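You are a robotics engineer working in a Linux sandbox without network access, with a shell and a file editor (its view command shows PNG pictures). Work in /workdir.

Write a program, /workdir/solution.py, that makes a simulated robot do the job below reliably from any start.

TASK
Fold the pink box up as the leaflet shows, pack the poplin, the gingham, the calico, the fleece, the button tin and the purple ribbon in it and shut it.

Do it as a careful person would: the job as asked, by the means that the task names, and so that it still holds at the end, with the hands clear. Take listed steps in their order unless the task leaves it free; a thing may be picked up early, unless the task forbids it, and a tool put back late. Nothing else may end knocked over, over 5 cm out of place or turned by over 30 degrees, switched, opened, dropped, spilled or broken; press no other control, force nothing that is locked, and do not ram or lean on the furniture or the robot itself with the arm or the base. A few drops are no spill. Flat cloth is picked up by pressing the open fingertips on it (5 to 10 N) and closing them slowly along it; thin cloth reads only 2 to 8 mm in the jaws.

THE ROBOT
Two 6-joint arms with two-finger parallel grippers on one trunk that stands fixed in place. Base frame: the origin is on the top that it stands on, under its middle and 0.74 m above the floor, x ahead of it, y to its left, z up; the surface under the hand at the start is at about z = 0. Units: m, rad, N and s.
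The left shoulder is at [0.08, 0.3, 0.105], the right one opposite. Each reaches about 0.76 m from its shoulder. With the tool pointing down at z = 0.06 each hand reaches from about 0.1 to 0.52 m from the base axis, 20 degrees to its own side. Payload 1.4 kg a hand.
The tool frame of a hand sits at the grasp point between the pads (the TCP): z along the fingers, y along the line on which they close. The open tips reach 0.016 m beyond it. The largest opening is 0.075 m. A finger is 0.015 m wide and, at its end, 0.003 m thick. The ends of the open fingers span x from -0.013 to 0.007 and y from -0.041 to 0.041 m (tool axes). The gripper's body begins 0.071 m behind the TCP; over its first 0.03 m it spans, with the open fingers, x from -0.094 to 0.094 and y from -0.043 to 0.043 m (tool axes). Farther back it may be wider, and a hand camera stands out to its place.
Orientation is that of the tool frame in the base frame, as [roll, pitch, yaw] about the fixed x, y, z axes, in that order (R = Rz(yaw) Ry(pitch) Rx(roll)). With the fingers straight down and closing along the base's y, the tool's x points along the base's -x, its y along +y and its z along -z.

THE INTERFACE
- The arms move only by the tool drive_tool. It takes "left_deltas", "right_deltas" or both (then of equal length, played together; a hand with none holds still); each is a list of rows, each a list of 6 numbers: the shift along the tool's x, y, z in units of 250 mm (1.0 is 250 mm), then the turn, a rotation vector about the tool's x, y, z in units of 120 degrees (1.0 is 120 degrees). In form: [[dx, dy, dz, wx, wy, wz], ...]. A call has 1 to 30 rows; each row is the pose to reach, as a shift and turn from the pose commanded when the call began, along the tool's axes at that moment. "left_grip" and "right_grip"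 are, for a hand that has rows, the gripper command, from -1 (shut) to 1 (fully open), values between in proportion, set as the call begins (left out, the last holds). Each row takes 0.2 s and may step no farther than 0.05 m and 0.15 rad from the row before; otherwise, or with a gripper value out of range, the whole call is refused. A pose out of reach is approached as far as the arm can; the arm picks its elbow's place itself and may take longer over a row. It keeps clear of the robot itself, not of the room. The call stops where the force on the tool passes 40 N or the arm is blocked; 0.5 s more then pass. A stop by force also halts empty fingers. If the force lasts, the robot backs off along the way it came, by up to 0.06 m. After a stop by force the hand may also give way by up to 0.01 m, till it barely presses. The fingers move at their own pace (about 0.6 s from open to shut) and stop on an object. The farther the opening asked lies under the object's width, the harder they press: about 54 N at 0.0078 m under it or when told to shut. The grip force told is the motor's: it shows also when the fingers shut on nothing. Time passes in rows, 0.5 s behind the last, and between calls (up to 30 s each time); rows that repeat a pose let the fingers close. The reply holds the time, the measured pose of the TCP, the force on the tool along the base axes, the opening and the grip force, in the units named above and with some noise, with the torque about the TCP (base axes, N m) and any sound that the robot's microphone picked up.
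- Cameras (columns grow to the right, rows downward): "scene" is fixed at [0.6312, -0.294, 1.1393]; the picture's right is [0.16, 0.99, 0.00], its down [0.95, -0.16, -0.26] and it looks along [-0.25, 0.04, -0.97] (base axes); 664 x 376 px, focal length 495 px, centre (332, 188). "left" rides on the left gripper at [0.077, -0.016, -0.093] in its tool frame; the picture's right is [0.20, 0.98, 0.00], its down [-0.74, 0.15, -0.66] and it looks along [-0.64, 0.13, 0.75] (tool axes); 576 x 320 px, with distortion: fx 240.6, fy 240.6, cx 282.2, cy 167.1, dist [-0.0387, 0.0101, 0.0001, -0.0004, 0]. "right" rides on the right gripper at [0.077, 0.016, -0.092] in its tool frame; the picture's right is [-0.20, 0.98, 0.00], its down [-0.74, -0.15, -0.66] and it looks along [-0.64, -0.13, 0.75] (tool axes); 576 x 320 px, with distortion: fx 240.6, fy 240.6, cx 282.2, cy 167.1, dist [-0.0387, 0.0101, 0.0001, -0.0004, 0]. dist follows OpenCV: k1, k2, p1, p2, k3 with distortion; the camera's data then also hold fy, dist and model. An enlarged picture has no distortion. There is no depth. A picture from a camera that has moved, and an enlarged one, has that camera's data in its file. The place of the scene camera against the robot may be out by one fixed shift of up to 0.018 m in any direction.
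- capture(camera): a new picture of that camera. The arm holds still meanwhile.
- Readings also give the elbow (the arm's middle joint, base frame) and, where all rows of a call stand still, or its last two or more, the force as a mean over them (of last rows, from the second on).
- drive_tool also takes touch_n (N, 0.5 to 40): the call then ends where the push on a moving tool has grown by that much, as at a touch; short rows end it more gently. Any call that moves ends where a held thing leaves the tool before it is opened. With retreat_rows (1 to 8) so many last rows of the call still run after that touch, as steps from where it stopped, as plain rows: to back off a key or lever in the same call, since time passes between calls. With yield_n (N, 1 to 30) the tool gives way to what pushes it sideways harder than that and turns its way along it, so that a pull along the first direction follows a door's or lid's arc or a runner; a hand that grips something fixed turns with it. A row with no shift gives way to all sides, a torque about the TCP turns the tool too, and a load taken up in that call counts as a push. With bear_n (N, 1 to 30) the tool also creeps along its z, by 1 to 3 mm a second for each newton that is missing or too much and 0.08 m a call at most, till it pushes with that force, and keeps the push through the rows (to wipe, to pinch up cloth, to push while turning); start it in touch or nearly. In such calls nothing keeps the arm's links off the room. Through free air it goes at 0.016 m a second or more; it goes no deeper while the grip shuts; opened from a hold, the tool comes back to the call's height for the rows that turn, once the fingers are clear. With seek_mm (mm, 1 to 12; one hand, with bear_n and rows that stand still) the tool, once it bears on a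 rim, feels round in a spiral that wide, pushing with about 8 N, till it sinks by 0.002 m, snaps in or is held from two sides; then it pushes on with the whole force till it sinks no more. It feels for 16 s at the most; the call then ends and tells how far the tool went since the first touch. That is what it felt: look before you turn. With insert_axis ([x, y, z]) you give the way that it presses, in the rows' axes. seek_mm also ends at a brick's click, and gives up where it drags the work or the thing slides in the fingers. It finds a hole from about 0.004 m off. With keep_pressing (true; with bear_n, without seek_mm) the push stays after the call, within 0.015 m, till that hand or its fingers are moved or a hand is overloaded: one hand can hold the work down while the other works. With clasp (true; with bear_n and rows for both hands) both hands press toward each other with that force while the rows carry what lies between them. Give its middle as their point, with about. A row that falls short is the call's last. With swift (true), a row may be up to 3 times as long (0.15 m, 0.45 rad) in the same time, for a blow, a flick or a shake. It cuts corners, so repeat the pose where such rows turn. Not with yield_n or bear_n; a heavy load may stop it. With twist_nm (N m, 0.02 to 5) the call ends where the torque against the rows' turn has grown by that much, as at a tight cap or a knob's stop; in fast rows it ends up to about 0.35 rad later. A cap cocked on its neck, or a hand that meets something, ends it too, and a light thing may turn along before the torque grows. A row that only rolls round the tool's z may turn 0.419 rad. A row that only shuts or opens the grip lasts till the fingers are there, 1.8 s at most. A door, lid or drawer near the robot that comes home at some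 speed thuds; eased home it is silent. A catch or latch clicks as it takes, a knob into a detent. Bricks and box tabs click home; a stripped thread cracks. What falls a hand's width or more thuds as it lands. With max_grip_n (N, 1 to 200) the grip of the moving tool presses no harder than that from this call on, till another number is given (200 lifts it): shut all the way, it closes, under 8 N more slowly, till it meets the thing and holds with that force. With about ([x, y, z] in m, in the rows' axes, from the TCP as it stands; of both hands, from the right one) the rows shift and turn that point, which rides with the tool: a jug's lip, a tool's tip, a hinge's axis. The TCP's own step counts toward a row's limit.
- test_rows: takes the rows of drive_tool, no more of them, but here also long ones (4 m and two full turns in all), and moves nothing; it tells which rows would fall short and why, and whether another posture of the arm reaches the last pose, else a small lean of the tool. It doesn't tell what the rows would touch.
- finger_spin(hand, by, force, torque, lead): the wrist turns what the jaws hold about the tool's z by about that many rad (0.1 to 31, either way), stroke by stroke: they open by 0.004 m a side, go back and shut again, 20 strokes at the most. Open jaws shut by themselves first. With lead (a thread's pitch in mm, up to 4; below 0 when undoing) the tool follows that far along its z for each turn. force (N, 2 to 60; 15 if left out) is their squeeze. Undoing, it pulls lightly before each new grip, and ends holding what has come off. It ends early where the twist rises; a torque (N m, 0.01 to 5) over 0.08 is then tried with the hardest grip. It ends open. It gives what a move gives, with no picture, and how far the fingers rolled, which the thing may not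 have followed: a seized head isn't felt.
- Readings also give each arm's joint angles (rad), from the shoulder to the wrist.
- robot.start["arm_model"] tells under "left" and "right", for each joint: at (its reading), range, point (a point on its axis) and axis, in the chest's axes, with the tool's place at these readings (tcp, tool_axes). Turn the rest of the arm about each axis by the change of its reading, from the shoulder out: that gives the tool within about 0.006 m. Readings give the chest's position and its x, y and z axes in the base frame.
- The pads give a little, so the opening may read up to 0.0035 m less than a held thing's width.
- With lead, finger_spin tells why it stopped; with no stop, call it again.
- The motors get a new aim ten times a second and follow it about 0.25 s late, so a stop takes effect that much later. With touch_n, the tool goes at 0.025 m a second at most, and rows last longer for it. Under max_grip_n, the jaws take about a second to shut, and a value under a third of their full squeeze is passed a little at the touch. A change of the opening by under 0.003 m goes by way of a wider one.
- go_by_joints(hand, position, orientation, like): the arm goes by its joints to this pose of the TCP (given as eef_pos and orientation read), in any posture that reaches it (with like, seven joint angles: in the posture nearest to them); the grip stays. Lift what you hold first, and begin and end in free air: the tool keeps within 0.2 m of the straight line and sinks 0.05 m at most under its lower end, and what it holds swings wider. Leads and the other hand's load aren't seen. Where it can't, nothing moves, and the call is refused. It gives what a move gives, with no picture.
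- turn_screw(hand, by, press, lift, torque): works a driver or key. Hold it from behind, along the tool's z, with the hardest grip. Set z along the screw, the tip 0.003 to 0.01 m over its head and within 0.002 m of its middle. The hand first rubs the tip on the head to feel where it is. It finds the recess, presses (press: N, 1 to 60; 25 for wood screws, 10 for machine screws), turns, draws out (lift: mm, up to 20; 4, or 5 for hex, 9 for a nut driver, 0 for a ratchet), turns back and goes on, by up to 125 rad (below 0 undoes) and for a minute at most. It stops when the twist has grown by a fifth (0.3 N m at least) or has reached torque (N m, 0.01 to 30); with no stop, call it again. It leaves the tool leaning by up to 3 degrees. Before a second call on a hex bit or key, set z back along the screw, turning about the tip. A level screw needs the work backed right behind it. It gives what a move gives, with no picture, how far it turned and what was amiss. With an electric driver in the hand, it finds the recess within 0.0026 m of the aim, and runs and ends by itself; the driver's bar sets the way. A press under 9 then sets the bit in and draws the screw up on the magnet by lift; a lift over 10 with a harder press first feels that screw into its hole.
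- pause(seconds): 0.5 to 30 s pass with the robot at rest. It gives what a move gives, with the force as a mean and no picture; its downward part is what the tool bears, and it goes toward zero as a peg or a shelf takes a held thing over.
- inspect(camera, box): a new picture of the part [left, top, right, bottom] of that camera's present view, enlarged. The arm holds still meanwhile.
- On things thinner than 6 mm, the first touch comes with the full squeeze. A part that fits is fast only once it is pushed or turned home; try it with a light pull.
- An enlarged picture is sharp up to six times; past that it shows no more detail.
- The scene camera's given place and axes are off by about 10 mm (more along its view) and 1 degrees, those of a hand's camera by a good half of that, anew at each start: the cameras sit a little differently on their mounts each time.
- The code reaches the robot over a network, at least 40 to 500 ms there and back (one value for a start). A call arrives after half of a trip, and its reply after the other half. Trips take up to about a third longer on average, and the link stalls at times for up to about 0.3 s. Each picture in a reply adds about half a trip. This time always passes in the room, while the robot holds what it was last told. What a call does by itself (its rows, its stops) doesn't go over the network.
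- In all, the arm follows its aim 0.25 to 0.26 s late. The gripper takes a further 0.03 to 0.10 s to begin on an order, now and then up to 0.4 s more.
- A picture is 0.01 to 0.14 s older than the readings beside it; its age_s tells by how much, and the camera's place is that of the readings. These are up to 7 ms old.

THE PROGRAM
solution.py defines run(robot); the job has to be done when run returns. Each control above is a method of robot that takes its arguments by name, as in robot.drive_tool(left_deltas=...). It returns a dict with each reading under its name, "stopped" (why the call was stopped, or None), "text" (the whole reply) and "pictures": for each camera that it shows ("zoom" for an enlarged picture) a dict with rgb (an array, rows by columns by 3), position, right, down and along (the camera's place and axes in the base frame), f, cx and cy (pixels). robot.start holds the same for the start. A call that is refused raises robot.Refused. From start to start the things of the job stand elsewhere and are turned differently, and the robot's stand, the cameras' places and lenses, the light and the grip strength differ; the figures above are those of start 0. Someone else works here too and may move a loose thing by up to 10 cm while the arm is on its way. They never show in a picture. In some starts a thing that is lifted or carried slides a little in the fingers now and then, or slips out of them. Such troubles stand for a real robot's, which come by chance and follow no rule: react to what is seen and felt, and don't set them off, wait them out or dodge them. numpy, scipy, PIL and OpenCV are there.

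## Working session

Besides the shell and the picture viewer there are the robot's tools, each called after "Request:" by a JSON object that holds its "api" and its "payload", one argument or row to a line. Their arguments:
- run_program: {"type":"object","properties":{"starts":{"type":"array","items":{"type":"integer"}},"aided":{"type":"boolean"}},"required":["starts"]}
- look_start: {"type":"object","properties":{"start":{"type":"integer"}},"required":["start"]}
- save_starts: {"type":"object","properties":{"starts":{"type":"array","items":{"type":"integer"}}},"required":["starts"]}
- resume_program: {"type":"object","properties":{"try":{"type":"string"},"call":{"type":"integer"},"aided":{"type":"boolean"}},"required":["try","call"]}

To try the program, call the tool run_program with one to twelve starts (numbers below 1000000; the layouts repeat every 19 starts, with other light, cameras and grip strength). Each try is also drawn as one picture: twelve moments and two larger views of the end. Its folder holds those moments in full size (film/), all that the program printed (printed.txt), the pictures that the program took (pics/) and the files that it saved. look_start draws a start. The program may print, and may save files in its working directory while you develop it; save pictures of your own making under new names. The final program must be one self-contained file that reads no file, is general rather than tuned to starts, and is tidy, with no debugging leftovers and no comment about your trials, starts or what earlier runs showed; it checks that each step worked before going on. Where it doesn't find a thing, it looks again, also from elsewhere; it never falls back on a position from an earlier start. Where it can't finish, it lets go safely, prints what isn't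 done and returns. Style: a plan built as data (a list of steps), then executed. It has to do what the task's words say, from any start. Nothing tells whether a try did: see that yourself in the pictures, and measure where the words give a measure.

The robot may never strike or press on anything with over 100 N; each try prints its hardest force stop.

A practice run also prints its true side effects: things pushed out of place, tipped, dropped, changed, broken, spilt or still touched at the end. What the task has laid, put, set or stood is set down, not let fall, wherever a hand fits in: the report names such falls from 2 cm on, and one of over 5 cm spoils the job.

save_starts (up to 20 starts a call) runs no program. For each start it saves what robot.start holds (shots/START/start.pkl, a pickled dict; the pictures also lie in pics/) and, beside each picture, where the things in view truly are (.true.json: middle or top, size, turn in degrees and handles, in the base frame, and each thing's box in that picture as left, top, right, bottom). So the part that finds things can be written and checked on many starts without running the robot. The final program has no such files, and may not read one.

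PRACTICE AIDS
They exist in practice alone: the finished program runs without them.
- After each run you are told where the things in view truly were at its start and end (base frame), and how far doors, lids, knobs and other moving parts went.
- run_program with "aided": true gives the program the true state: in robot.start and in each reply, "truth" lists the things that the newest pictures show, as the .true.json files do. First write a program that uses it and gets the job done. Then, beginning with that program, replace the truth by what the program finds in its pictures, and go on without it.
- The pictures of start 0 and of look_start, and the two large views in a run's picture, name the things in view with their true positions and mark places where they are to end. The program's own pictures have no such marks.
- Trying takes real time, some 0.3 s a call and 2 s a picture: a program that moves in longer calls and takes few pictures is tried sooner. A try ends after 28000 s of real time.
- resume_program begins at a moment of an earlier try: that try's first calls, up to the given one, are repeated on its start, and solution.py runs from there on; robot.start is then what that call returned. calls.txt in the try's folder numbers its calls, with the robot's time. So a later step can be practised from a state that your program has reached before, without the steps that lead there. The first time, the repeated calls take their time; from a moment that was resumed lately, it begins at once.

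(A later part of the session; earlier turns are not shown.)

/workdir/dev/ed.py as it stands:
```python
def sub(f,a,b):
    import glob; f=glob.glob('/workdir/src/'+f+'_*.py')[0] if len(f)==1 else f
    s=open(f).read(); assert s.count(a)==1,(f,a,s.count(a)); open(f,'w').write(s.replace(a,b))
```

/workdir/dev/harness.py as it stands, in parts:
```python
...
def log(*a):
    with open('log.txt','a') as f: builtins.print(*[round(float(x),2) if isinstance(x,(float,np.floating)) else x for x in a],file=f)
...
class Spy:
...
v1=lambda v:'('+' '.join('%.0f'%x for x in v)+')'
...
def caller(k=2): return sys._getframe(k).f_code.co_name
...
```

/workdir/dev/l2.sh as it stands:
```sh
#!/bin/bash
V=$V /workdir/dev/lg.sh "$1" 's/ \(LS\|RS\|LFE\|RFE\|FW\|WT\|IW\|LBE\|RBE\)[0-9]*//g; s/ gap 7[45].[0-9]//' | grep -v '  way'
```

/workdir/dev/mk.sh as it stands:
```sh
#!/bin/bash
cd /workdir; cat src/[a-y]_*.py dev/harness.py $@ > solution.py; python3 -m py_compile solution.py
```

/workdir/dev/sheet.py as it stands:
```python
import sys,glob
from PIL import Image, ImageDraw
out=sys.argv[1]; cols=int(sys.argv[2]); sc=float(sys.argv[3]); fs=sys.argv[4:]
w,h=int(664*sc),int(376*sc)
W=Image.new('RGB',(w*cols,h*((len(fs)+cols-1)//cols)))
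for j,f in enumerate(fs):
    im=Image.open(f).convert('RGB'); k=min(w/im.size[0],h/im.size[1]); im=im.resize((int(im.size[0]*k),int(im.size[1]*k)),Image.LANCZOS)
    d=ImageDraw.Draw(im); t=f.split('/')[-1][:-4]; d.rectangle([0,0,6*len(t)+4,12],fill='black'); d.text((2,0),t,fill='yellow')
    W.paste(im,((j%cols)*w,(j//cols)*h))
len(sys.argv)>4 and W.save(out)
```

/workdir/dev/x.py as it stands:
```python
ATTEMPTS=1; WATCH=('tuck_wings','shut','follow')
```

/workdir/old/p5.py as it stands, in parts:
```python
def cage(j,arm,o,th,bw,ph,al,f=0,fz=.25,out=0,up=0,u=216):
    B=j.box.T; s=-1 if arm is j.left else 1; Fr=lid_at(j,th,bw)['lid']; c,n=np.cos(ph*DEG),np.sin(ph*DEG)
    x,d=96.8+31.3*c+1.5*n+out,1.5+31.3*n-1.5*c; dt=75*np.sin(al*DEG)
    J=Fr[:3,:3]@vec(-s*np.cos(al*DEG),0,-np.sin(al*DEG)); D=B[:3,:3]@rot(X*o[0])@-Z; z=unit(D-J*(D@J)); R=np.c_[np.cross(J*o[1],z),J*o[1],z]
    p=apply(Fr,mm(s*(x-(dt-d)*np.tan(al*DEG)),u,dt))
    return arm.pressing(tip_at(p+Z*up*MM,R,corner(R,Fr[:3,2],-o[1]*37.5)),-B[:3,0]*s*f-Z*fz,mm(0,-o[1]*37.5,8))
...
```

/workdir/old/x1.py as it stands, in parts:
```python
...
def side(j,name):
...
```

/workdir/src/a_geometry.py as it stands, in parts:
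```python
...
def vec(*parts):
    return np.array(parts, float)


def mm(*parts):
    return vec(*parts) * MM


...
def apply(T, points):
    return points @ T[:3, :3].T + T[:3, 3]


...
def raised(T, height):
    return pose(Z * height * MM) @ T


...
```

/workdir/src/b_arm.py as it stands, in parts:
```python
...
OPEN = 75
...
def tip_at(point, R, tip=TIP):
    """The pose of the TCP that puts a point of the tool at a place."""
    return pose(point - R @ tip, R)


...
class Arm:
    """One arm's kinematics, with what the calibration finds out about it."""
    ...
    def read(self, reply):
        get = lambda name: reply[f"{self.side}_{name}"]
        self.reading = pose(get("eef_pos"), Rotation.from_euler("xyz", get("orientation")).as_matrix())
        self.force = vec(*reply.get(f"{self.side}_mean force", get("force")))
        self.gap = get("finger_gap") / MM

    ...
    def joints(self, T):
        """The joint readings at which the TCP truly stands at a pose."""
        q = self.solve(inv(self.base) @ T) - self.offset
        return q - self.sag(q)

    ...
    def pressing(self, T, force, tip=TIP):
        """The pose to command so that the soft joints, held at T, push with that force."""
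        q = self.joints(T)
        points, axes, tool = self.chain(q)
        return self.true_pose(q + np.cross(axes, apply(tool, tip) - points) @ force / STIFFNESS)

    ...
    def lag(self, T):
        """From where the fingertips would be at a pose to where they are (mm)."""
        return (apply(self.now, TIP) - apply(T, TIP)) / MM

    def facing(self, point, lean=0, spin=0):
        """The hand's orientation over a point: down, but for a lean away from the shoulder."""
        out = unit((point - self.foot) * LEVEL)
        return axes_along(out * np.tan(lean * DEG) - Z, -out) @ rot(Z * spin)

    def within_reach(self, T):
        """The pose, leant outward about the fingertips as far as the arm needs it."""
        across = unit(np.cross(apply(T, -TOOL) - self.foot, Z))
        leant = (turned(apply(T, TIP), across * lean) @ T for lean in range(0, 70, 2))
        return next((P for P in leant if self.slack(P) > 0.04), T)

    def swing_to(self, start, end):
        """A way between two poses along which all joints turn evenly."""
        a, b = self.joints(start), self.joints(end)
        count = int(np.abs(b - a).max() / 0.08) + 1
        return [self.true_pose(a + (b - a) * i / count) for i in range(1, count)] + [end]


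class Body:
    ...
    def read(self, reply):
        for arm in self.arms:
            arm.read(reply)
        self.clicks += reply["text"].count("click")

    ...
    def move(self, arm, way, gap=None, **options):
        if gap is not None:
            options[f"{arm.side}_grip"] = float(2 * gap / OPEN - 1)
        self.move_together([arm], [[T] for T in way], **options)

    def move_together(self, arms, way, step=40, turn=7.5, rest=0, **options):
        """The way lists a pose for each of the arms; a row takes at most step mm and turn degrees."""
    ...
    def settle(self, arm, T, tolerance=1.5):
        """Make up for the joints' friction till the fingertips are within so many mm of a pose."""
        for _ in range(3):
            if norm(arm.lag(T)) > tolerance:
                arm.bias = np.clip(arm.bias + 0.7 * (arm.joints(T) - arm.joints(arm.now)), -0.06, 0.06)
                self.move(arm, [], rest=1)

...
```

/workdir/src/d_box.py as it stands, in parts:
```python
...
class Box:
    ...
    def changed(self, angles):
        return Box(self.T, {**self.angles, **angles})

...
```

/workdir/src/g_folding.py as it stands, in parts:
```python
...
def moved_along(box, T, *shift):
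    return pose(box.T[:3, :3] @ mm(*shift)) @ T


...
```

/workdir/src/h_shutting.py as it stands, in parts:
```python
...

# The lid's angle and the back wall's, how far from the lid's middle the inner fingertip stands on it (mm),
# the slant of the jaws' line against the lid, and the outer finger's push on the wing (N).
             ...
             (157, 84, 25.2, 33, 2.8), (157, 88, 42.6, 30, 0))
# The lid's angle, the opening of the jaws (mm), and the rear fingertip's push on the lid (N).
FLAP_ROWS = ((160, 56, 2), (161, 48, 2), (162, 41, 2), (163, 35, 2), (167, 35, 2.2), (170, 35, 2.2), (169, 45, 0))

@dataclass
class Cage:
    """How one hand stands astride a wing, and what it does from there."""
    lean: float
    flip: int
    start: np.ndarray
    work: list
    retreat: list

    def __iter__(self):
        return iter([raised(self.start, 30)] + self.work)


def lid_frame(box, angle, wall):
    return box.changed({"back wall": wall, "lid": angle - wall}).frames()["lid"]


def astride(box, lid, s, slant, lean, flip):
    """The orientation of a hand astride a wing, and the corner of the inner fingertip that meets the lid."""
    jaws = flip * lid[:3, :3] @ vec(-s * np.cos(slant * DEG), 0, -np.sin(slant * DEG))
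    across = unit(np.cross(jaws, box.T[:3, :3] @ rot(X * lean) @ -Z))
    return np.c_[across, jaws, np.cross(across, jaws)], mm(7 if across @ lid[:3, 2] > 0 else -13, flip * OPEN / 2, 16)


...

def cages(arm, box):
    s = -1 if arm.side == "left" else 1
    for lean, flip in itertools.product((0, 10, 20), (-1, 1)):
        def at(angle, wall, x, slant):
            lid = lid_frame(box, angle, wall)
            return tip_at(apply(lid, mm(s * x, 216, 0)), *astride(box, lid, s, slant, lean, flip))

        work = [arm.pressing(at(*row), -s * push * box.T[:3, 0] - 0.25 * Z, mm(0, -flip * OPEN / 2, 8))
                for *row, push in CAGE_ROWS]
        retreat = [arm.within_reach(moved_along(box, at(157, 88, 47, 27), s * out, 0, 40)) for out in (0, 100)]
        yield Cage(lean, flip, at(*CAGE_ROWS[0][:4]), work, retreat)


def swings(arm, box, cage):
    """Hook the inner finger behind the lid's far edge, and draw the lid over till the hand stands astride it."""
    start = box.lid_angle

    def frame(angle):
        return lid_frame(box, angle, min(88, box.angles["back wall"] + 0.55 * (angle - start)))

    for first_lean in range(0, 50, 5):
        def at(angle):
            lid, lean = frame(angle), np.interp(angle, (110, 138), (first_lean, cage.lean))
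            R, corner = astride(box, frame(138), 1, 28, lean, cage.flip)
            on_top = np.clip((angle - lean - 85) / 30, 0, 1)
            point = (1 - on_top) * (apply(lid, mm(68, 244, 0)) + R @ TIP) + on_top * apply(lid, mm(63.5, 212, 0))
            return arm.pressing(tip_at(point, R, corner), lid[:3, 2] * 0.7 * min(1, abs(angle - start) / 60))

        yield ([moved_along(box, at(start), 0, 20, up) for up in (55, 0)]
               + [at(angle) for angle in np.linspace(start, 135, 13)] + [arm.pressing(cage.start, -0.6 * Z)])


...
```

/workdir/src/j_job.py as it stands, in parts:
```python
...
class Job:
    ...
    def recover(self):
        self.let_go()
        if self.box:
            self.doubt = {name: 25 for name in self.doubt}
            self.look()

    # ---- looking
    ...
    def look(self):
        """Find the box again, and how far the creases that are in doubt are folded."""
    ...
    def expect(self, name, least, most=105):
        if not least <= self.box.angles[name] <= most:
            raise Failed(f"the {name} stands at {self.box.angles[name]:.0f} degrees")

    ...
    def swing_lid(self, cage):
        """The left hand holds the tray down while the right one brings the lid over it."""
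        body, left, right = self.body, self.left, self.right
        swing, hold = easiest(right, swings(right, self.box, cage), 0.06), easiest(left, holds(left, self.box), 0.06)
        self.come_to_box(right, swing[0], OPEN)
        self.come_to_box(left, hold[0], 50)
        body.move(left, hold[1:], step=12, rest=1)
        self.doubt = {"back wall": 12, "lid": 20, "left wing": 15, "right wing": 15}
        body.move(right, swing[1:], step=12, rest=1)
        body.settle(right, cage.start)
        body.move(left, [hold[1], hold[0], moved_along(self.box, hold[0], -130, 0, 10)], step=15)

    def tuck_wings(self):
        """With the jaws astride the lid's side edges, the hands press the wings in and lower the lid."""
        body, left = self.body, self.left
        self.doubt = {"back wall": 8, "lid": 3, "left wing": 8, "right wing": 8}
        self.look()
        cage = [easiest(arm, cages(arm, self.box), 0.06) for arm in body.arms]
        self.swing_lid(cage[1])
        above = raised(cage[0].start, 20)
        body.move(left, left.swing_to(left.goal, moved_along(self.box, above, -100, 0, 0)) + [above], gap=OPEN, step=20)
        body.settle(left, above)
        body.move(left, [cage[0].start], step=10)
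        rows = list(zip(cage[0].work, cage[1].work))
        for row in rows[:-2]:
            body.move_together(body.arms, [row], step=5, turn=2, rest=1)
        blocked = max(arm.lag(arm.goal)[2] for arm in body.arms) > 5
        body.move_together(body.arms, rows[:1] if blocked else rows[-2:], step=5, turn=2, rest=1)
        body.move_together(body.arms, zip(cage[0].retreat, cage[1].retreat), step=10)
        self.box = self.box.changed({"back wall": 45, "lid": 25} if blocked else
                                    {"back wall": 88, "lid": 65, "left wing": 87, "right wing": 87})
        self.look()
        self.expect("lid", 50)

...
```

```bash
cd /workdir; python3 dev/sheet.py /tmp/a.png 3 0.8 runs/082_start0/pics/{776_scene,777_left,782_scene,783_left,791_scene,792_left,797_scene,798_left,803_scene,804_left,806_scene,807_left}.png; grep -v '^ *$' runs/069_start15/log.txt | tail -18 | cut -c1-260; grep -v '^ *$' runs/065_start15/log.txt | tail -32 | cut -c1-260
```

```text
resumed 068_start15/state_1154.2_0.231.pkl 1154.2
(160, 56) r tip [ -1.4 -45.3  67.4] err [-1.4  3.   2.3] [0.5 0.3 0.1] F [-0.8  0.4  1.5] M [0.07 0.   0.02] gap 55.9 T[[0.265, -0.185, 0.002] -100.0 0] LS88 RS88 LFE90 RFE90 FW89 WT82 IW97 RBE90 BW91 LID67 LW86 RW86 FL89
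(161, 48) r tip [ -0.6 -44.8  67. ] err [-0.6  0.4  2. ] [0.2 0.3 0.2] F [ 0.1 -0.9  2. ] M [ 0.13  0.03 -0.04] gap 48.1 T[[0.264, -0.185, 0.002] -100.0 0] LS88 RS88 LFE90 FW89 WT82 IW97 BW91 LID68 LW86 RW86 FL89
(162, 41) r tip [ -0.5 -43.6  66.3] err [-0.5 -1.   1.6] [-0.1  0.4  0.1] F [-0.3 -1.1  1.8] M [ 0.06 -0.04 -0.01] gap 41.2 T[[0.262, -0.185, 0.002] -100.0 0] LS88 RS88 LFE90 FW89 WT82 IW97 BW91 LID70 LW86 RW86 FL101
(163, 35) r tip [ -0.2 -42.2  64.9] err [-0.3 -1.8  0.6] [-0.8  0.4  0.2] F [-0.5 -0.5  1.7] M [-0.03 -0.01 -0.03] gap 35.0 T[[0.263, -0.185, 0.002] -100.0 0] LS88 RS88 LFE90 FW89 WT82 IW97 BW91 LID72 LW86 FL110
(167, 35) r tip [ -0.5 -43.9  58.2] err [-0.5 -1.6  0.7] [-0.7  0.5  0.2] F [-0.2 -0.2  2.2] M [ 0.03 -0.    0.  ] gap 35.0 T[[0.264, -0.185, 0.002] -100.0 0] LS88 RS88 LFE90 FW89 WT82 IW97 BW90 LID76 LW86 FL108
(170, 35) r tip [ -0.5 -44.4  52.7] err [-0.5 -1.   0.4] [-0.8  0.2  0.2] F [ 0.3 -0.2  2. ] M [ 0.03 -0.04 -0.02] gap 35.0 T[[0.264, -0.185, 0.002] -100.0 0] LS88 RS88 LFE90 FW89 WT82 IW97 BW90 LID79 LW86 FL106
off r tip [  0.1 -47.1  85.1] err [ 0.1  0.5 -2. ] [-0.3  0.1 -0.3] F [-0.1 -0.3 -0.2] M [-0.06 -0.   -0.03] gap 45.1 T[[0.264, -0.185, 0.002] -100.0 0] LS88 RS88 LFE90 FW89 WT82 IW97 BW90 LID79 LW86 FL96
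== done 45 tuck call 608 t 1178.2
(55, 2) r tip [  0.3 -45.6  56. ] err [ 0.3 -0.6  1. ] [-0.2  0.1 -0.2] F [-0.6 -0.5  1.9] M [-0.01 -0.05 -0.01] gap 60.0 T[[0.264, -0.185, 0.002] -100.0 0] LS88 RS88 LFE90 FW89 WT82 IW97 BW91 LID82 LW86 FL95
(42, 2) r tip [  0.4 -46.3  43.8] err [ 0.4 -1.3  1.8] [-0.6  0.1 -0.2] F [-0.3 -0.2  2.3] M [-0.03 -0.06 -0.03] gap 60.0 T[[0.264, -0.185, 0.002] -100.0 0] LS89 RS89 LFE90 FW89 WT82 IW97 BW91 LID88 LW87 FL92
(42, 8) r tip [  0.8 -46.1  39.5] err [ 0.8 -1.1 -2.5] [-0.6 -0.2 -0.2] F [-0.1 -0.2  2.8] M [-0.04  0.03 -0.03] gap 59.8 T[[0.264, -0.185, 0.002] -100.0 0] LS89 RS89 LFE90 FW89 WT82 IW97 BW91 LID90 LW87 RW87 FL90
off r tip [ -0.8 -45.4 109.2] err [-0.8 -0.4 -0.8] [-0.6  0.1 -0.2] F [-0.3  0.  -0.4] M [0.01 0.02 0.02] gap 60.0 T[[0.264, -0.186, 0.002] -100.0 0] LS89 RS89 LFE90 FW89 WT82 IW97 BW91 LID91 LW87 RW87 FL90
30 s r tip [ -0.9 -44.7 110. ] err [-0.9  0.3  0. ] [-0.3  0.1 -0.2] F [-0.   0.1  0.1] M [ 0.01  0.01 -0.05] gap 60.0 T[[0.264, -0.186, 0.002] -100.0 0] LS89 RS89 LFE90 FW89 WT82 IW97 BW91 LID91 LW87 RW87 FL90
30 s r tip [ -1.  -44.5 110.3] err [-1.   0.5  0.3] [-0.3  0.2 -0.2] F [ 0.3  0.1 -0.1] M [ 0.02  0.02 -0.01] gap 60.0 T[[0.264, -0.186, 0.002] -100.0 0] LS89 RS89 LFE90 FW89 WT82 IW97 BW91 LID91 LW87 RW87 FL90
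30 s r tip [ -0.9 -44.4 110.4] err [-0.9  0.6  0.4] [-0.3  0.2 -0.2] F [-0.2  0.  -0.3] M [ 0.04 -0.   -0.04] gap 60.0 T[[0.264, -0.186, 0.002] -100.0 0] LS89 RS89 LFE90 FW89 WT82 IW97 BW91 LID91 LW87 RW87 FL90
== done 46 home call 639 t 1311.7
resumed 062_start15/state_1179.9_0.2749.pkl 1179.9
(147, 50, 25) l tip [-88.3 -15.5  86.2] err [0.2 1.3 0.5] [ 0.3 -0.2  0.2] F [-0.6 -0.1  0. ] M [ 0.06 -0.    0.03] gap 75.0 T[[0.256, -0.182, 0.002] -97.0 0] LS88 RS91 LFE90 LBE90 RBE90 LID44 LW54 RW45 FL61
(147, 50, 25) r tip [ 87.6 -14.8  84. ] err [-0.8  1.9 -1.8] [ 0.   0.7 -0.1] F [0.4 0.9 0.7] M [ 0.04  0.01 -0.02] gap 74.7 
(147, 55, 25) l tip [-81.2 -15.6  87. ] err [ 0.1 -0.2  1.3] [-0.1  0.1 -0.3] F [-2.8 -0.1 -0.4] M [-0.   -0.    0.01] gap 75.0 T[[0.253, -0.178, 0.002] -98.0 0] LS88 RS91 LFE90 WT82 LBE90 RBE90 BW91 LID42 LW60 RW53 FL61
(147, 55, 25) r tip [ 80.4 -16.2  85. ] err [-0.8 -0.8 -0.7] [-0.2  0.6  0.1] F [2.  0.7 0.4] M [ 0.02  0.   -0.03] gap 75.0 
(138, 62, 28) l tip [-79.2  -7.2  98.3] err [-0.7 -2.7 -0.1] [-0.2  0.4 -0.5] F [-1.2  0.8  0.9] M [-0.03  0.08 -0.  ] gap 75.0 T[[0.248, -0.177, 0.002] -97.0 0] LS88 RS91 LFE90 WT82 RBE89 BW84 LID36 LW67 RW57 FL61
(138, 62, 28) r tip [78.8 -7.4 95.9] err [ 0.3 -2.9 -2.5] [-0.5  0.2  0.2] F [ 1.6 -0.2 -0.6] M [ 0.03 -0.03 -0.04] gap 75.0 
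(135, 75, 31) l tip [-74.1  -4.3 100. ] err [-1.5 -3.  -1.5] [-0.6  0.4 -0.9] F [-1.7  0.7  0. ] M [-0.03  0.09 -0.03] gap 75.0 T[[0.248, -0.177, 0.002] -97.0 0] LS88 RS91 LBE89 RBE89 BW82 LID36 LW79 RW65 FL61
(135, 75, 31) r tip [75.5 -4.5 98.1] err [ 2.9 -3.2 -3.4] [-0.4 -0.5  0.3] F [ 2.5  0.3 -0.2] M [-0.02 -0.06 -0.02] gap 75.0 
(134, 99, 33) l tip [-67.9  -2.5 100.3] err [-8.2 -1.5 -1.9] [-0.3  1.6  0.2] F [-3.5  0.2  0.5] M [-0.02  0.11  0.04] gap 75.0 T[[0.247, -0.174, 0.002] -97.0 0] LS88 RS91 LBE88 RBE89 LID36 LW94 RW79 FL61
(134, 99, 33) r tip [65.4 -2.5 98.7] err [ 5.8 -1.5 -3.6] [-0.9 -1.4 -0.3] F [ 4.1  0.5 -0.7] M [-0.   -0.08 -0.04] gap 75.0 
(157, 99, 33) l tip [-60.4 -30.9  63.2] err [-2.  -5.9 -0.8] [-1.1  1.  -0.6] F [-1.9  0.2  0.7] M [-0.01  0.13  0.04] gap 75.0 T[[0.248, -0.174, 0.002] -97.0 0] LS88 RS91 LFE90 RFE90 FW89 WT82 IW97 LBE90 RBE90 BW90 LID58 LW107 RW90 FL61
(157, 99, 33) r tip [ 58.4 -32.   63.3] err [ 0.1 -7.  -0.8] [-1.5 -0.5  0.3] F [ 2.2 -0.4  1.3] M [-0.07 -0.13 -0.01] gap 75.0 
(157, 90, 30) l tip [-76.2 -27.5  64.9] err [ 0.5 -3.2 -0.7] [-0.4 -0.2 -0.2] F [0.3 0.2 0.4] M [ 0.   -0.04 -0.01] gap 75.0 T[[0.249, -0.179, 0.002] -98.0 0] LS88 RS90 LFE90 RFE90 FW89 WT82 IW97 LBE90 RBE90 BW90 LID57 LW85 RW87 FL61
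(157, 90, 30) r tip [ 73.5 -27.8  63.4] err [-3.2 -3.5 -2.2] [-0.9  0.5  0.2] F [-0.2 -0.4  0.2] M [0.05 0.03 0.  ] gap 74.7 
(163, 90, 27) l tip [-81.3 -29.9 102.9] err [ 0.1 -4.2 -3.4] [-1.   0.6 -0.5] F [ 0.   0.2 -0.6] M [-0.01 -0.01  0.03] gap 75.0 T[[0.249, -0.179, 0.002] -98.0 0] LS88 RS90 LFE90 RFE90 WT82 IW97 LBE90 RBE90 BW91 LID59 LW85 RW87 FL60
(163, 90, 27) r tip [ 79.1 -27.8 103.8] err [-2.1 -2.1 -2.5] [-1.1  0.7  0.1] F [-0.1  0.1 -0.5] M [ 0.02  0.03 -0.02] gap 74.7 
30 s l tip [-81.2 -29.7 103.6] err [ 1.  -0.5 -1.6] [-0.3  0.1 -0.1] F [-0.1  0.  -0.3] M [ 0.02 -0.05 -0.01] gap 75.0 T[[0.249, -0.179, 0.002] -98.0 0] LS88 RS90 LFE90 RFE90 WT82 IW97 LBE90 RBE90 BW91 LID59 LW85 RW87 FL60
== done 50 wings3 call 674 t 1266.0
```

View /tmp/a.png

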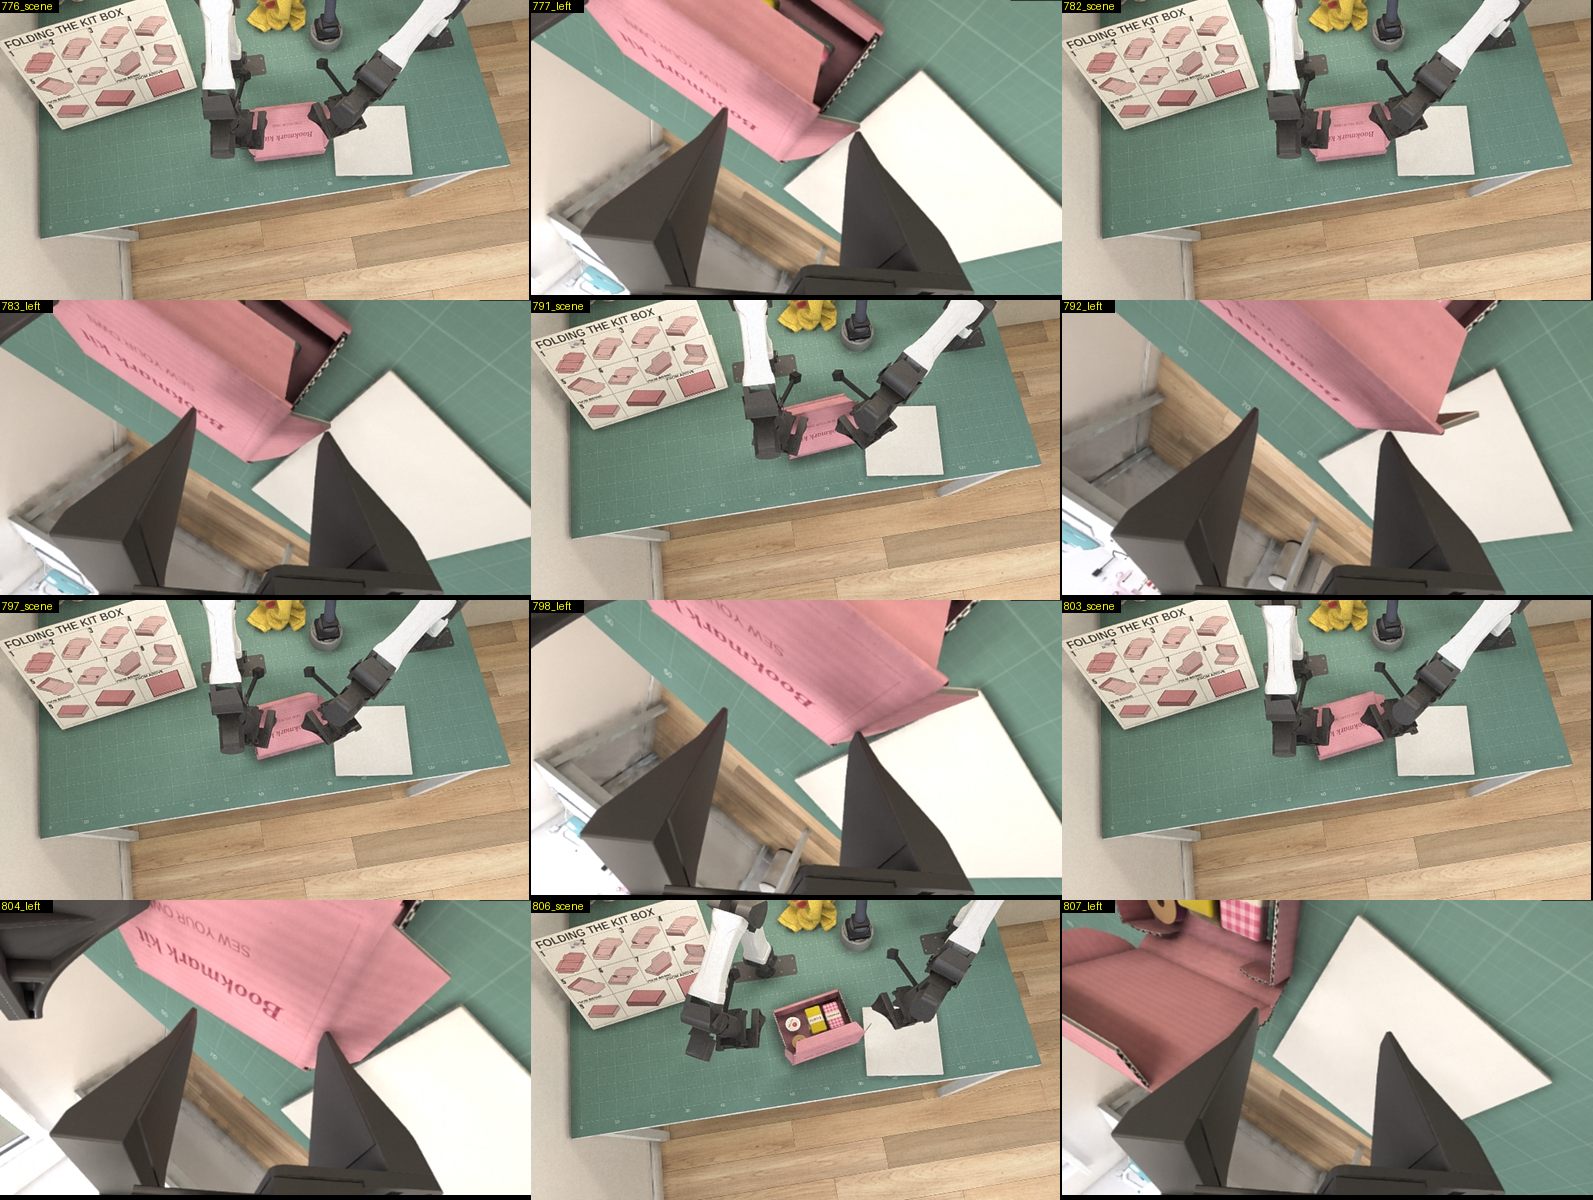

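```bash
cd /workdir; cp -r src old/src3; cat > /tmp/e.py <<'EOF'
exec(open('/workdir/dev/ed.py').read())
import re
s=open('/workdir/src/h_shutting.py').read()
a=s.index("# The lid's angle and the back wall's"); b=s.index("# The lid's angle, the opening")
s=s[:a]+'''# The lid's angle, how far from the lid's middle the inner fingertip stands on it (mm),
# the slant of the jaws' line against the lid, and the outer finger's push on the wing (N).
ASTRIDE = (141, 54, 25)
SQUEEZE_ROWS = ((141, 54, 25, 0), (140, 46, 25, 0.8), (134, 43, 28, 1.3), (130, 37.6, 31, 1.8), (129, 31, 33, 2.2),
                (129, 25, 33, 2.5), (129, 25, 33, 2.5), (129, 25, 33, 2.5))
LOWERING_ROWS = ((140, 25, 33, 2.5), (150, 25, 33, 2.5), (158, 28, 33, 2.2))
'''+s[b:]
a=s.index("@dataclass\nclass Cage"); b=s.index("def lid_frame")
s=s[:a]+'''@dataclass
class Cage:
    """How one hand comes astride a wing, presses it in, lowers the lid and leaves."""
    lean: float
    flip: int
    approach: list
    aims: list
    squeeze: list
    lowering: list
    retreat: list

    def __iter__(self):
        return iter(self.approach + self.squeeze + self.lowering)


'''+s[b:]
a=s.index("def cages"); b=s.index("def swings")
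s=s[:a]+'''def cages(arm, box):
    s = -1 if arm.side == "left" else 1
    for lean, flip in itertools.product((0, 10, 20), (-1, 1)):
        def at(angle, x, slant):
            lid = lid_frame(box, angle, 88)
            return tip_at(apply(lid, mm(s * x, 212, 0)), *astride(box, lid, s, slant, lean, flip))

        def pushing(rows):
            return [arm.pressing(at(*row), box.T[:3, :3] @ vec(-s * push, -0.3, -0.3), mm(0, -flip * OPEN / 2, 8))
                    for *row, push in rows]

        approach = [moved_along(box, at(*ASTRIDE), s * out, 0, up) for out, up in ((18, 25), (18, 2), (0, 0))]
        retreat = [moved_along(box, at(157, 47, 28), s * out, 0, up) for out, up in ((0, 0), (5, 40), (100, 40))]
        yield Cage(lean, flip, approach, [at(*row[:3]) for row in SQUEEZE_ROWS], pushing(SQUEEZE_ROWS),
                   pushing(LOWERING_ROWS), [arm.within_reach(T) for T in retreat])


'''+s[b:]
s=s.replace("[arm.pressing(cage.start, -0.6 * Z)])","[arm.pressing(cage.approach[-1], -1.2 * (Z + box.T[:3, 1]))])")
open('/workdir/src/h_shutting.py','w').write(s)
sub('b','''                arm.bias = np.clip(arm.bias + 0.7 * (arm.joints(T) - arm.joints(arm.now)), -0.06, 0.06)
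''','''                arm.correct(T, 0.7)
''')
sub('b','''    def facing(self''','''    def correct(self, T, share):
        """From now on, command a share of what the joints lack of a pose on top."""
        self.bias = np.clip(self.bias + share * (self.joints(T) - self.joints(self.now)), -0.06, 0.06)

    def facing(self''')
sub('j','''        body.settle(right, cage.start)
''','')
s=open('/workdir/src/j_job.py').read()
a=s.index("        above = raised(cage[0].start, 20)"); b=s.index("        self.look()\n        self.expect(\"lid\", 50)")
s=s[:a]+'''        above, *down = cage[0].approach
        body.move(left, left.swing_to(left.goal, moved_along(self.box, above, -80, 0, 0)) + [above], gap=OPEN, step=20)
        body.settle(left, above)
        body.move(left, down, step=10)
        for row, aims in zip(zip(cage[0].squeeze, cage[1].squeeze), zip(cage[0].aims, cage[1].aims)):
            body.move_together(body.arms, [row], step=5, turn=2, rest=1)
            for arm, T in zip(body.arms, aims):
                arm.correct(T, 0.5)
        for row in zip(cage[0].lowering, cage[1].lowering):
            body.move_together(body.arms, [row], step=5, turn=2, rest=1)
        body.move_together(body.arms, zip(cage[0].retreat, cage[1].retreat), step=10)
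        self.box = self.box.changed({"back wall": 88, "lid": 65, "left wing": 87, "right wing": 87})
'''+s[b:]
open('/workdir/src/j_job.py','w').write(s)
EOF
python3 /tmp/e.py; cat >> dev/harness.py <<'EOF'
_co=Arm.correct
def _corr(self,T,share):
    if caller()!='settle': log('   . aim',self.side[0],v1(Spy.job.box.T[:3,:3].T@self.lag(T)))
    _co(self,T,share)
Arm.correct=_corr
EOF
dev/mk.sh dev/x.py; cat dev/lg.sh
```

```text
#!/bin/bash
# lg.sh [run-glob] [sed script]: the log of a run, without the move lines unless V=1
cd /workdir; for d in $( [ -n "$1" ] && ls -d runs/$1* || ls -dt runs/* | head -1); do echo $d; ( [ -n "$V" ] && cat $d/log.txt || grep -v '^   \.' $d/log.txt ) | sed "$2" | cut -c1-200; done
```

Request:
{"api": "resume_program", "payload": {
  "try": "081_start0",
  "call": 679,
  "aided": true
}}

```text
start 0: the program ran to its end; ended at 1692 s after 115 calls; force stops 0; side effects: none; picture: runs/083_start0/film.png
truly, at the start (base frame, m): pink box middle [0.357, -0.29, 0.002], turned -179.0 degrees; poplin middle [0.311, 0.153, 0.016], turned -5.0 degrees; pink box inside top [0.357, -0.292, 0.003], turned -179.0 degrees; gingham middle [0.421, 0.137, 0.016], turned -10.0 degrees; calico middle [0.3, 0.076, 0.016], turned -11.0 degrees; fleece middle [0.411, 0.06, 0.016], turned -6.0 degrees; button tin middle [0.296, -0.003, 0.017], turned -8.0 degrees; purple ribbon middle [0.395, -0.016, 0.017], turned -8.0 degrees; pink box left side middle [0.479, -0.289, 0.002], turned to 0.0 degrees (shut 90.0, open 0.0); pink box back wall middle [0.358, -0.382, 0.002], turned to -0.0 degrees (shut 90.0, open 0.0); pink box front wall middle [0.356, -0.199, 0.002], turned to -0.0 degrees (shut 90.0, open 0.0); pink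 box left back ear middle [0.479, -0.379, 0.002], turned to 0.0 degrees (shut 90.0, open 0.0); pink box left front ear middle [0.477, -0.197, 0.002], turned to 0.0 degrees (shut 90.0, open 0.0); pink box wall top middle [0.356, -0.176, 0.002], turned to -0.0 degrees (shut 90.0, open 0.0); pink box inner wall middle [0.356, -0.154, 0.002], turned to 0.0 degrees (shut 90.0, open 0.0); pink box right side middle [0.236, -0.292, 0.002], turned to 0.0 degrees (shut 90.0, open 0.0)
truly, at the end (base frame, m): pink box middle [0.301, -0.179, 0.002], turned -97.0 degrees; poplin middle [0.306, -0.118, 0.011], turned -5.0 degrees; pink box inside top [0.302, -0.179, 0.003], turned -97.0 degrees; gingham middle [0.304, -0.119, 0.027], turned -8.0 degrees; fleece middle [0.29, -0.171, 0.027], turned -8.0 degrees; pink box right lid wing middle [0.293, -0.277, 0.027], turned to 86.8 degrees (shut 90.0, open 0.0); pink box right side middle [0.288, -0.28, 0.021], turned to 88.9 degrees (shut 90.0, open 0.0); pink box lid middle [0.307, -0.18, 0.041], turned to 92.3 degrees (shut 90.0, open 0.0); pink box wall top middle [0.232, -0.171, 0.041], turned to 81.7 degrees (shut 90.0, open 0.0); pink box lid flap middle [0.241, -0.172, 0.026], turned to 89.4 degrees (shut 90.0, open 0.0); pink box inner wall middle [0.236, -0.172, 0.022], turned to 97.1 degrees (shut 90.0, open 0.0); pink box front wall middle [0.229, -0.171, 0.021], turned to 89.3 degrees (shut 90.0, open 0.0); pink box back wall middle [0.373, -0.188, 0.021], turned to 87.3 degrees (shut 90.0, open 0.0); pink box left lid wing middle [0.316, -0.083, 0.027], turned to 86.9 degrees (shut 90.0, open 0.0); pink box left side middle [0.313, -0.078, 0.021], turned to 88.9 degrees (shut 90.0, open 0.0); goods board middle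 [0.356, 0.068, 0.004], turned -8.0 degrees
truly, parts that move: pink box left side turns from 90 (shut) to 0 (open) degrees: 0 at the start, 0 to 88.9 on the way, 88.9 at the end; pink box back wall turns from 90 (shut) to 0 (open) degrees: -0 at the start, -0 to 90.7 on the way, 87.3 at the end; pink box front wall turns from 90 (shut) to 0 (open) degrees: -0 at the start, -0 to 89.3 on the way, 89.3 at the end; pink box left back ear turns from 90 (shut) to 0 (open) degrees: 0 at the start, 0 to 86.7 on the way, 86.7 at the end; pink box left front ear turns from 90 (shut) to 0 (open) degrees: 0 at the start, 0 to 89.5 on the way, 89.5 at the end; pink box wall top turns from 90 (shut) to 0 (open) degrees: -0 at the start, -0 to 81.7 on the way, 81.7 at the end; pink box inner wall turns from 90 (shut) to 0 (open) degrees: 0 at the start, 0 to 97.3 on the way, 97.1 at the end; pink box right side turns from 90 (shut) to 0 (open) degrees: 0 at the start, 0 to 88.9 on the way, 88.9 at the end
```

```bash
cd /workdir; V=1 dev/l2.sh | sed 's/tuck_wings//' | cut -c1-150
```

```text
runs/083_start0
resumed 081_start0/state_1495.3_0.3326.pkl 1495.3
 fit 683 0.92 d1/0.3 E[310 -179 -90.5] BW36 LID-2 LW59 RW56 | T[301 -173 -90.0 0] BW35 RW51
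  chk 687 0.88 d1/0.3 E[309 -180 -90.8] | T[301 -173 -90.0 0] BW35 LW52 RW51 FL90
  chk 692 0.88 d1/0.4 E[310 -180 -90.9] | T[301 -173 -90.0 0] BW35 RW51 FL90
   . 693 swing_lid l tip (-62 -54 39) lag (8 6 20) F (-3 -0 4) gap 49.6 T[301 -173 -90.0 0] RW51 FL90
   . 695 swing_lid r tip (90 -9 94) lag (-1 8 3) F (0 1 1) T[301 -173 -90.0 0] LW52 RW51 FL90
   . 696 swing_lid l tip (-192 -69 87) lag (-0 1 -0) F (1 -1 0) gap 49.6 T[301 -173 -90.0 0] LID49 LW51 RW51 FL90
   . 700  l tip (-109 -8 118) lag (-1 0 -0) F (-2 -1 -0) T[301 -173 -90.0 0] BW91 LID49 LW51 RW51 FL90
   . 703  l tip (-91 -8 93) lag (-1 0 0) F (-2 -2 -1) T[299 -175 -91.0 0] BW91 LID49 LW51 RW51 FL90
   . 706  l tip (-90 -9 93) lag (1 2 2) F (-0 -0 0) T[299 -175 -91.0 0] BW91 LID49 LW51 RW51 FL90
   . 706  r tip (89 -9 93) lag (-1 1 1) F (0 0 0) T[299 -175 -91.0 0] BW91 LID49 LW51 RW51 FL90
   . aim l (0 -0 0)
   . aim r (-1 -1 0)
   . 709  l tip (-81 -8 95) lag (-3 1 -0) F (-1 -0 -1) T[297 -174 -91.0 0] BW91 LID47 LW51 RW53 FL90
   . 709  r tip (82 -7 94) lag (3 3 -1) F (1 1 1) T[297 -174 -91.0 0] BW91 LID47 LW51 RW53 FL90
   . aim l (1 -0 0)
   . aim r (-0 0 -1)
   . 712  l tip (-79 -3 101) lag (-7 1 -3) F (2 2 2) T[296 -173 -91.0 0] BW90 LID42 LW60 RW58 FL90
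   . 712  r tip (79 -4 101) lag (5 2 -3) F (2 0 -0) T[296 -173 -91.0 0] BW90 LID42 LW60 RW58 FL90
   . aim l (-0 -1 -1)
   . aim r (0 -1 -2)
   . 715  l tip (-75 1 106) lag (-12 2 -4) F (0 2 3) T[294 -172 -91.0 0] BW88 LID40 LW70 RW66 FL90
   . 715  r tip (74 1 107) lag (8 3 -2) F (3 -0 -0) T[294 -172 -91.0 0] BW88 LID40 LW70 RW66 FL90
   . aim l (-2 1 -0)
   . aim r (1 0 -0)
   . 718  l tip (-70 1 106) lag (-16 1 -6) F (-2 0 1) T[294 -172 -91.0 0] BW87 LID39 LW81 RW77 FL90
   . 718  r tip (69 1 107) lag (11 3 -3) F (4 0 -1) T[294 -172 -91.0 0] BW87 LID39 LW81 RW77 FL90
   . aim l (-4 0 -2)
   . aim r (3 0 -1)
   . 721  l tip (-67 1 106) lag (-20 1 -6) F (-4 -0 -0) T[293 -172 -91.0 0] BW86 LID39 LW85 RW88 FL90
   . 721  r tip (64 1 107) lag (13 3 -3) F (4 1 -0) T[293 -172 -91.0 0] BW86 LID39 LW85 RW88 FL90
   . aim l (-7 0 -1)
   . aim r (4 0 -0)
   . 724  l tip (-65 1 106) lag (-19 1 -7) F (-6 -2 -1) T[293 -172 -91.0 0] BW86 LID39 LW88 RW89 FL90
   . 724  r tip (63 0 107) lag (12 3 -3) F (5 0 -1) T[293 -172 -91.0 0] BW86 LID39 LW88 RW89 FL90
   . aim l (-5 0 -1)
   . aim r (3 -0 -0)
   . 727  l tip (-63 1 106) lag (-17 1 -7) F (-6 -0 1) T[293 -172 -91.0 0] BW86 LID40 LW91 RW90 FL90
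   . 727  r tip (62 0 107) lag (12 3 -3) F (5 -1 -0) T[293 -172 -91.0 0] BW86 LID40 LW91 RW90 FL90
   . aim l (-4 0 -1)
   . aim r (3 -0 -0)
   . 730  l tip (-54 -14 92) lag (-8 -2 -6) F (-3 -0 1) T[294 -171 -90.0 0] BW90 LID48 LW110 RW99 FL90
   . 730  r tip (56 -12 93) lag (5 2 -1) F (3 1 0) T[294 -171 -90.0 0] BW90 LID48 LW110 RW99 FL90
   . 733  l tip (-52 -23 77) lag (-5 -4 -5) F (-2 -1 1) T[295 -171 -90.0 0] BW91 LID57 LW113 RW100 FL90
   . 733  r tip (55 -21 77) lag (4 1 -1) F (3 2 2) T[295 -171 -90.0 0] BW91 LID57 LW113 RW100 FL90
   . 736  l tip (-52 -27 63) lag (-1 -4 -4) F (-1 0 1) T[295 -171 -90.0 0] BW91 LID65 LW113 RW98 FL89
   . 736  r tip (56 -25 63) lag (2 0 -0) F (2 -0 1) T[295 -171 -90.0 0] BW91 LID65 LW113 RW98 FL89
   . 739  l tip (-172 -16 107) lag (9 4 2) F (1 0 -1) T[292 -174 -92.0 0] BW90 LID59 LW85 RW85 FL89
   . 739  r tip (175 -16 105) lag (-7 4 0) F (-0 -1 -0) T[292 -174 -92.0 0] BW90 LID59 LW85 RW85 FL89
 fit 744 0.96 d8/1.9 E[302 -181 -92.4] BW89 LID60 LW85 RW83 | T[292 -174 -92.0 0] BW90 LID59 LW85 RW85 FL89
== 24 tuck the lid's wings in call 745 t 1610.4
  chk 749 0.95 d0/0.3 E[302 -181 -92.7] | T[292 -174 -92.0 0] BW90 LID59 LW85 RW85 FL89
   . 752 follow r tip (-0 -40 85) lag (-0 -0 1) F (-1 0 1) gap 55.8 T[292 -174 -92.0 0] BW90 LID59 LW85 RW85 FL89
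   . 755 follow r tip (-2 -45 67) lag (-3 8 7) F (1 1 3) gap 56.1 T[292 -174 -92.0 0] BW91 LID67 LW86 RW86 FL89
   . 758 follow r tip (-1 -44 67) lag (-2 5 6) F (-1 -0 3) gap 48.4 T[291 -174 -92.0 0] BW91 LID68 LW86 RW86 FL90
   . 761 follow r tip (-0 -43 64) lag (-1 4 4) F (1 -1 1) gap 41.2 T[289 -174 -92.0 0] BW91 LID71 LW86 RW86 FL104
   . 764 follow r tip (1 -42 63) lag (-1 3 3) F (-0 -0 1) gap 35.0 T[287 -175 -91.0 0] BW90 LID73 LW86 RW86 FL118
   . 767 follow r tip (0 -43 58) lag (-1 4 6) F (0 -0 4) gap 35.0 T[287 -175 -91.0 0] BW90 LID76 LW86 RW86 FL118
   . 770 follow r tip (0 -45 54) lag (-1 4 6) F (-0 -1 1) gap 35.0 T[287 -175 -91.0 0] BW90 LID78 LW86 RW86 FL117
   . 773 follow r tip (0 -47 52) lag (0 1 0) F (-1 0 1) gap 45.3 T[287 -175 -91.0 0] BW90 LID78 LW86 RW86 FL97
   . 776 follow r tip (0 -48 85) lag (0 0 -2) F (-1 -0 -0) gap 45.0 T[287 -175 -91.0 0] BW86 LID72 LW86 RW86 FL90
   . 779 shut r tip (1 -50 87) lag (1 -5 0) F (0 0 0) gap 60.1 T[295 -178 -96.0 0] BW85 LID75 LW86 RW86 FL90
   . 782 shut r tip (2 -54 45) lag (1 -9 5) F (-0 -2 1) gap 60.1 T[300 -179 -97.0 0] BW87 LID92 LW87 RW87 FL89
   . 785 shut r tip (2 -54 42) lag (-2 -9 10) F (0 -1 7) gap 60.1  BW87 LID92 LW87 FL89
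   . 789 shut r tip (-1 -46 86) lag (-1 -1 -1) F (0 1 -0) gap 60.1  BW87 LID92 LW87 RW87 FL89
 fit 793 0.86 d10/4.9 E[311 -187 -97.3] LID89 | T[301 -179 -97.0 0] BW87 LID92 LW87 RW87 FL89
== 25 shut the lid call 794 t 1691.6
```

```bash
cd /workdir; ls runs/083_start0/pics/*.png | tail -32 | xargs -n1 basename | tr '\n' ' '; python3 dev/sheet.py /tmp/a.png 3 0.8 $(ls runs/083_start0/pics/*_left.png | sed -n '10p;12p;14p') $(ls runs/083_start0/pics/*_right.png | tail -13 | sed -n '1p;3p;4p;6p;8p;9p;10p;13p') runs/083_start0/fit_0793_0.jpg
```

```text
814_scene.png 816_right.png 820_right.png 821_scene.png 823_scene.png 824_right.png 826_scene.png 827_right.png 829_scene.png 830_right.png 832_scene.png 833_right.png 835_scene.png 836_right.png 838_scene.png 839_right.png 841_scene.png 842_right.png 844_scene.png 845_right.png 847_scene.png 848_right.png 850_scene.png 851_right.png 853_scene.png 854_right.png 856_scene.png 857_right.png 860_scene.png 861_right.png 863_scene.png 865_right.png 
```

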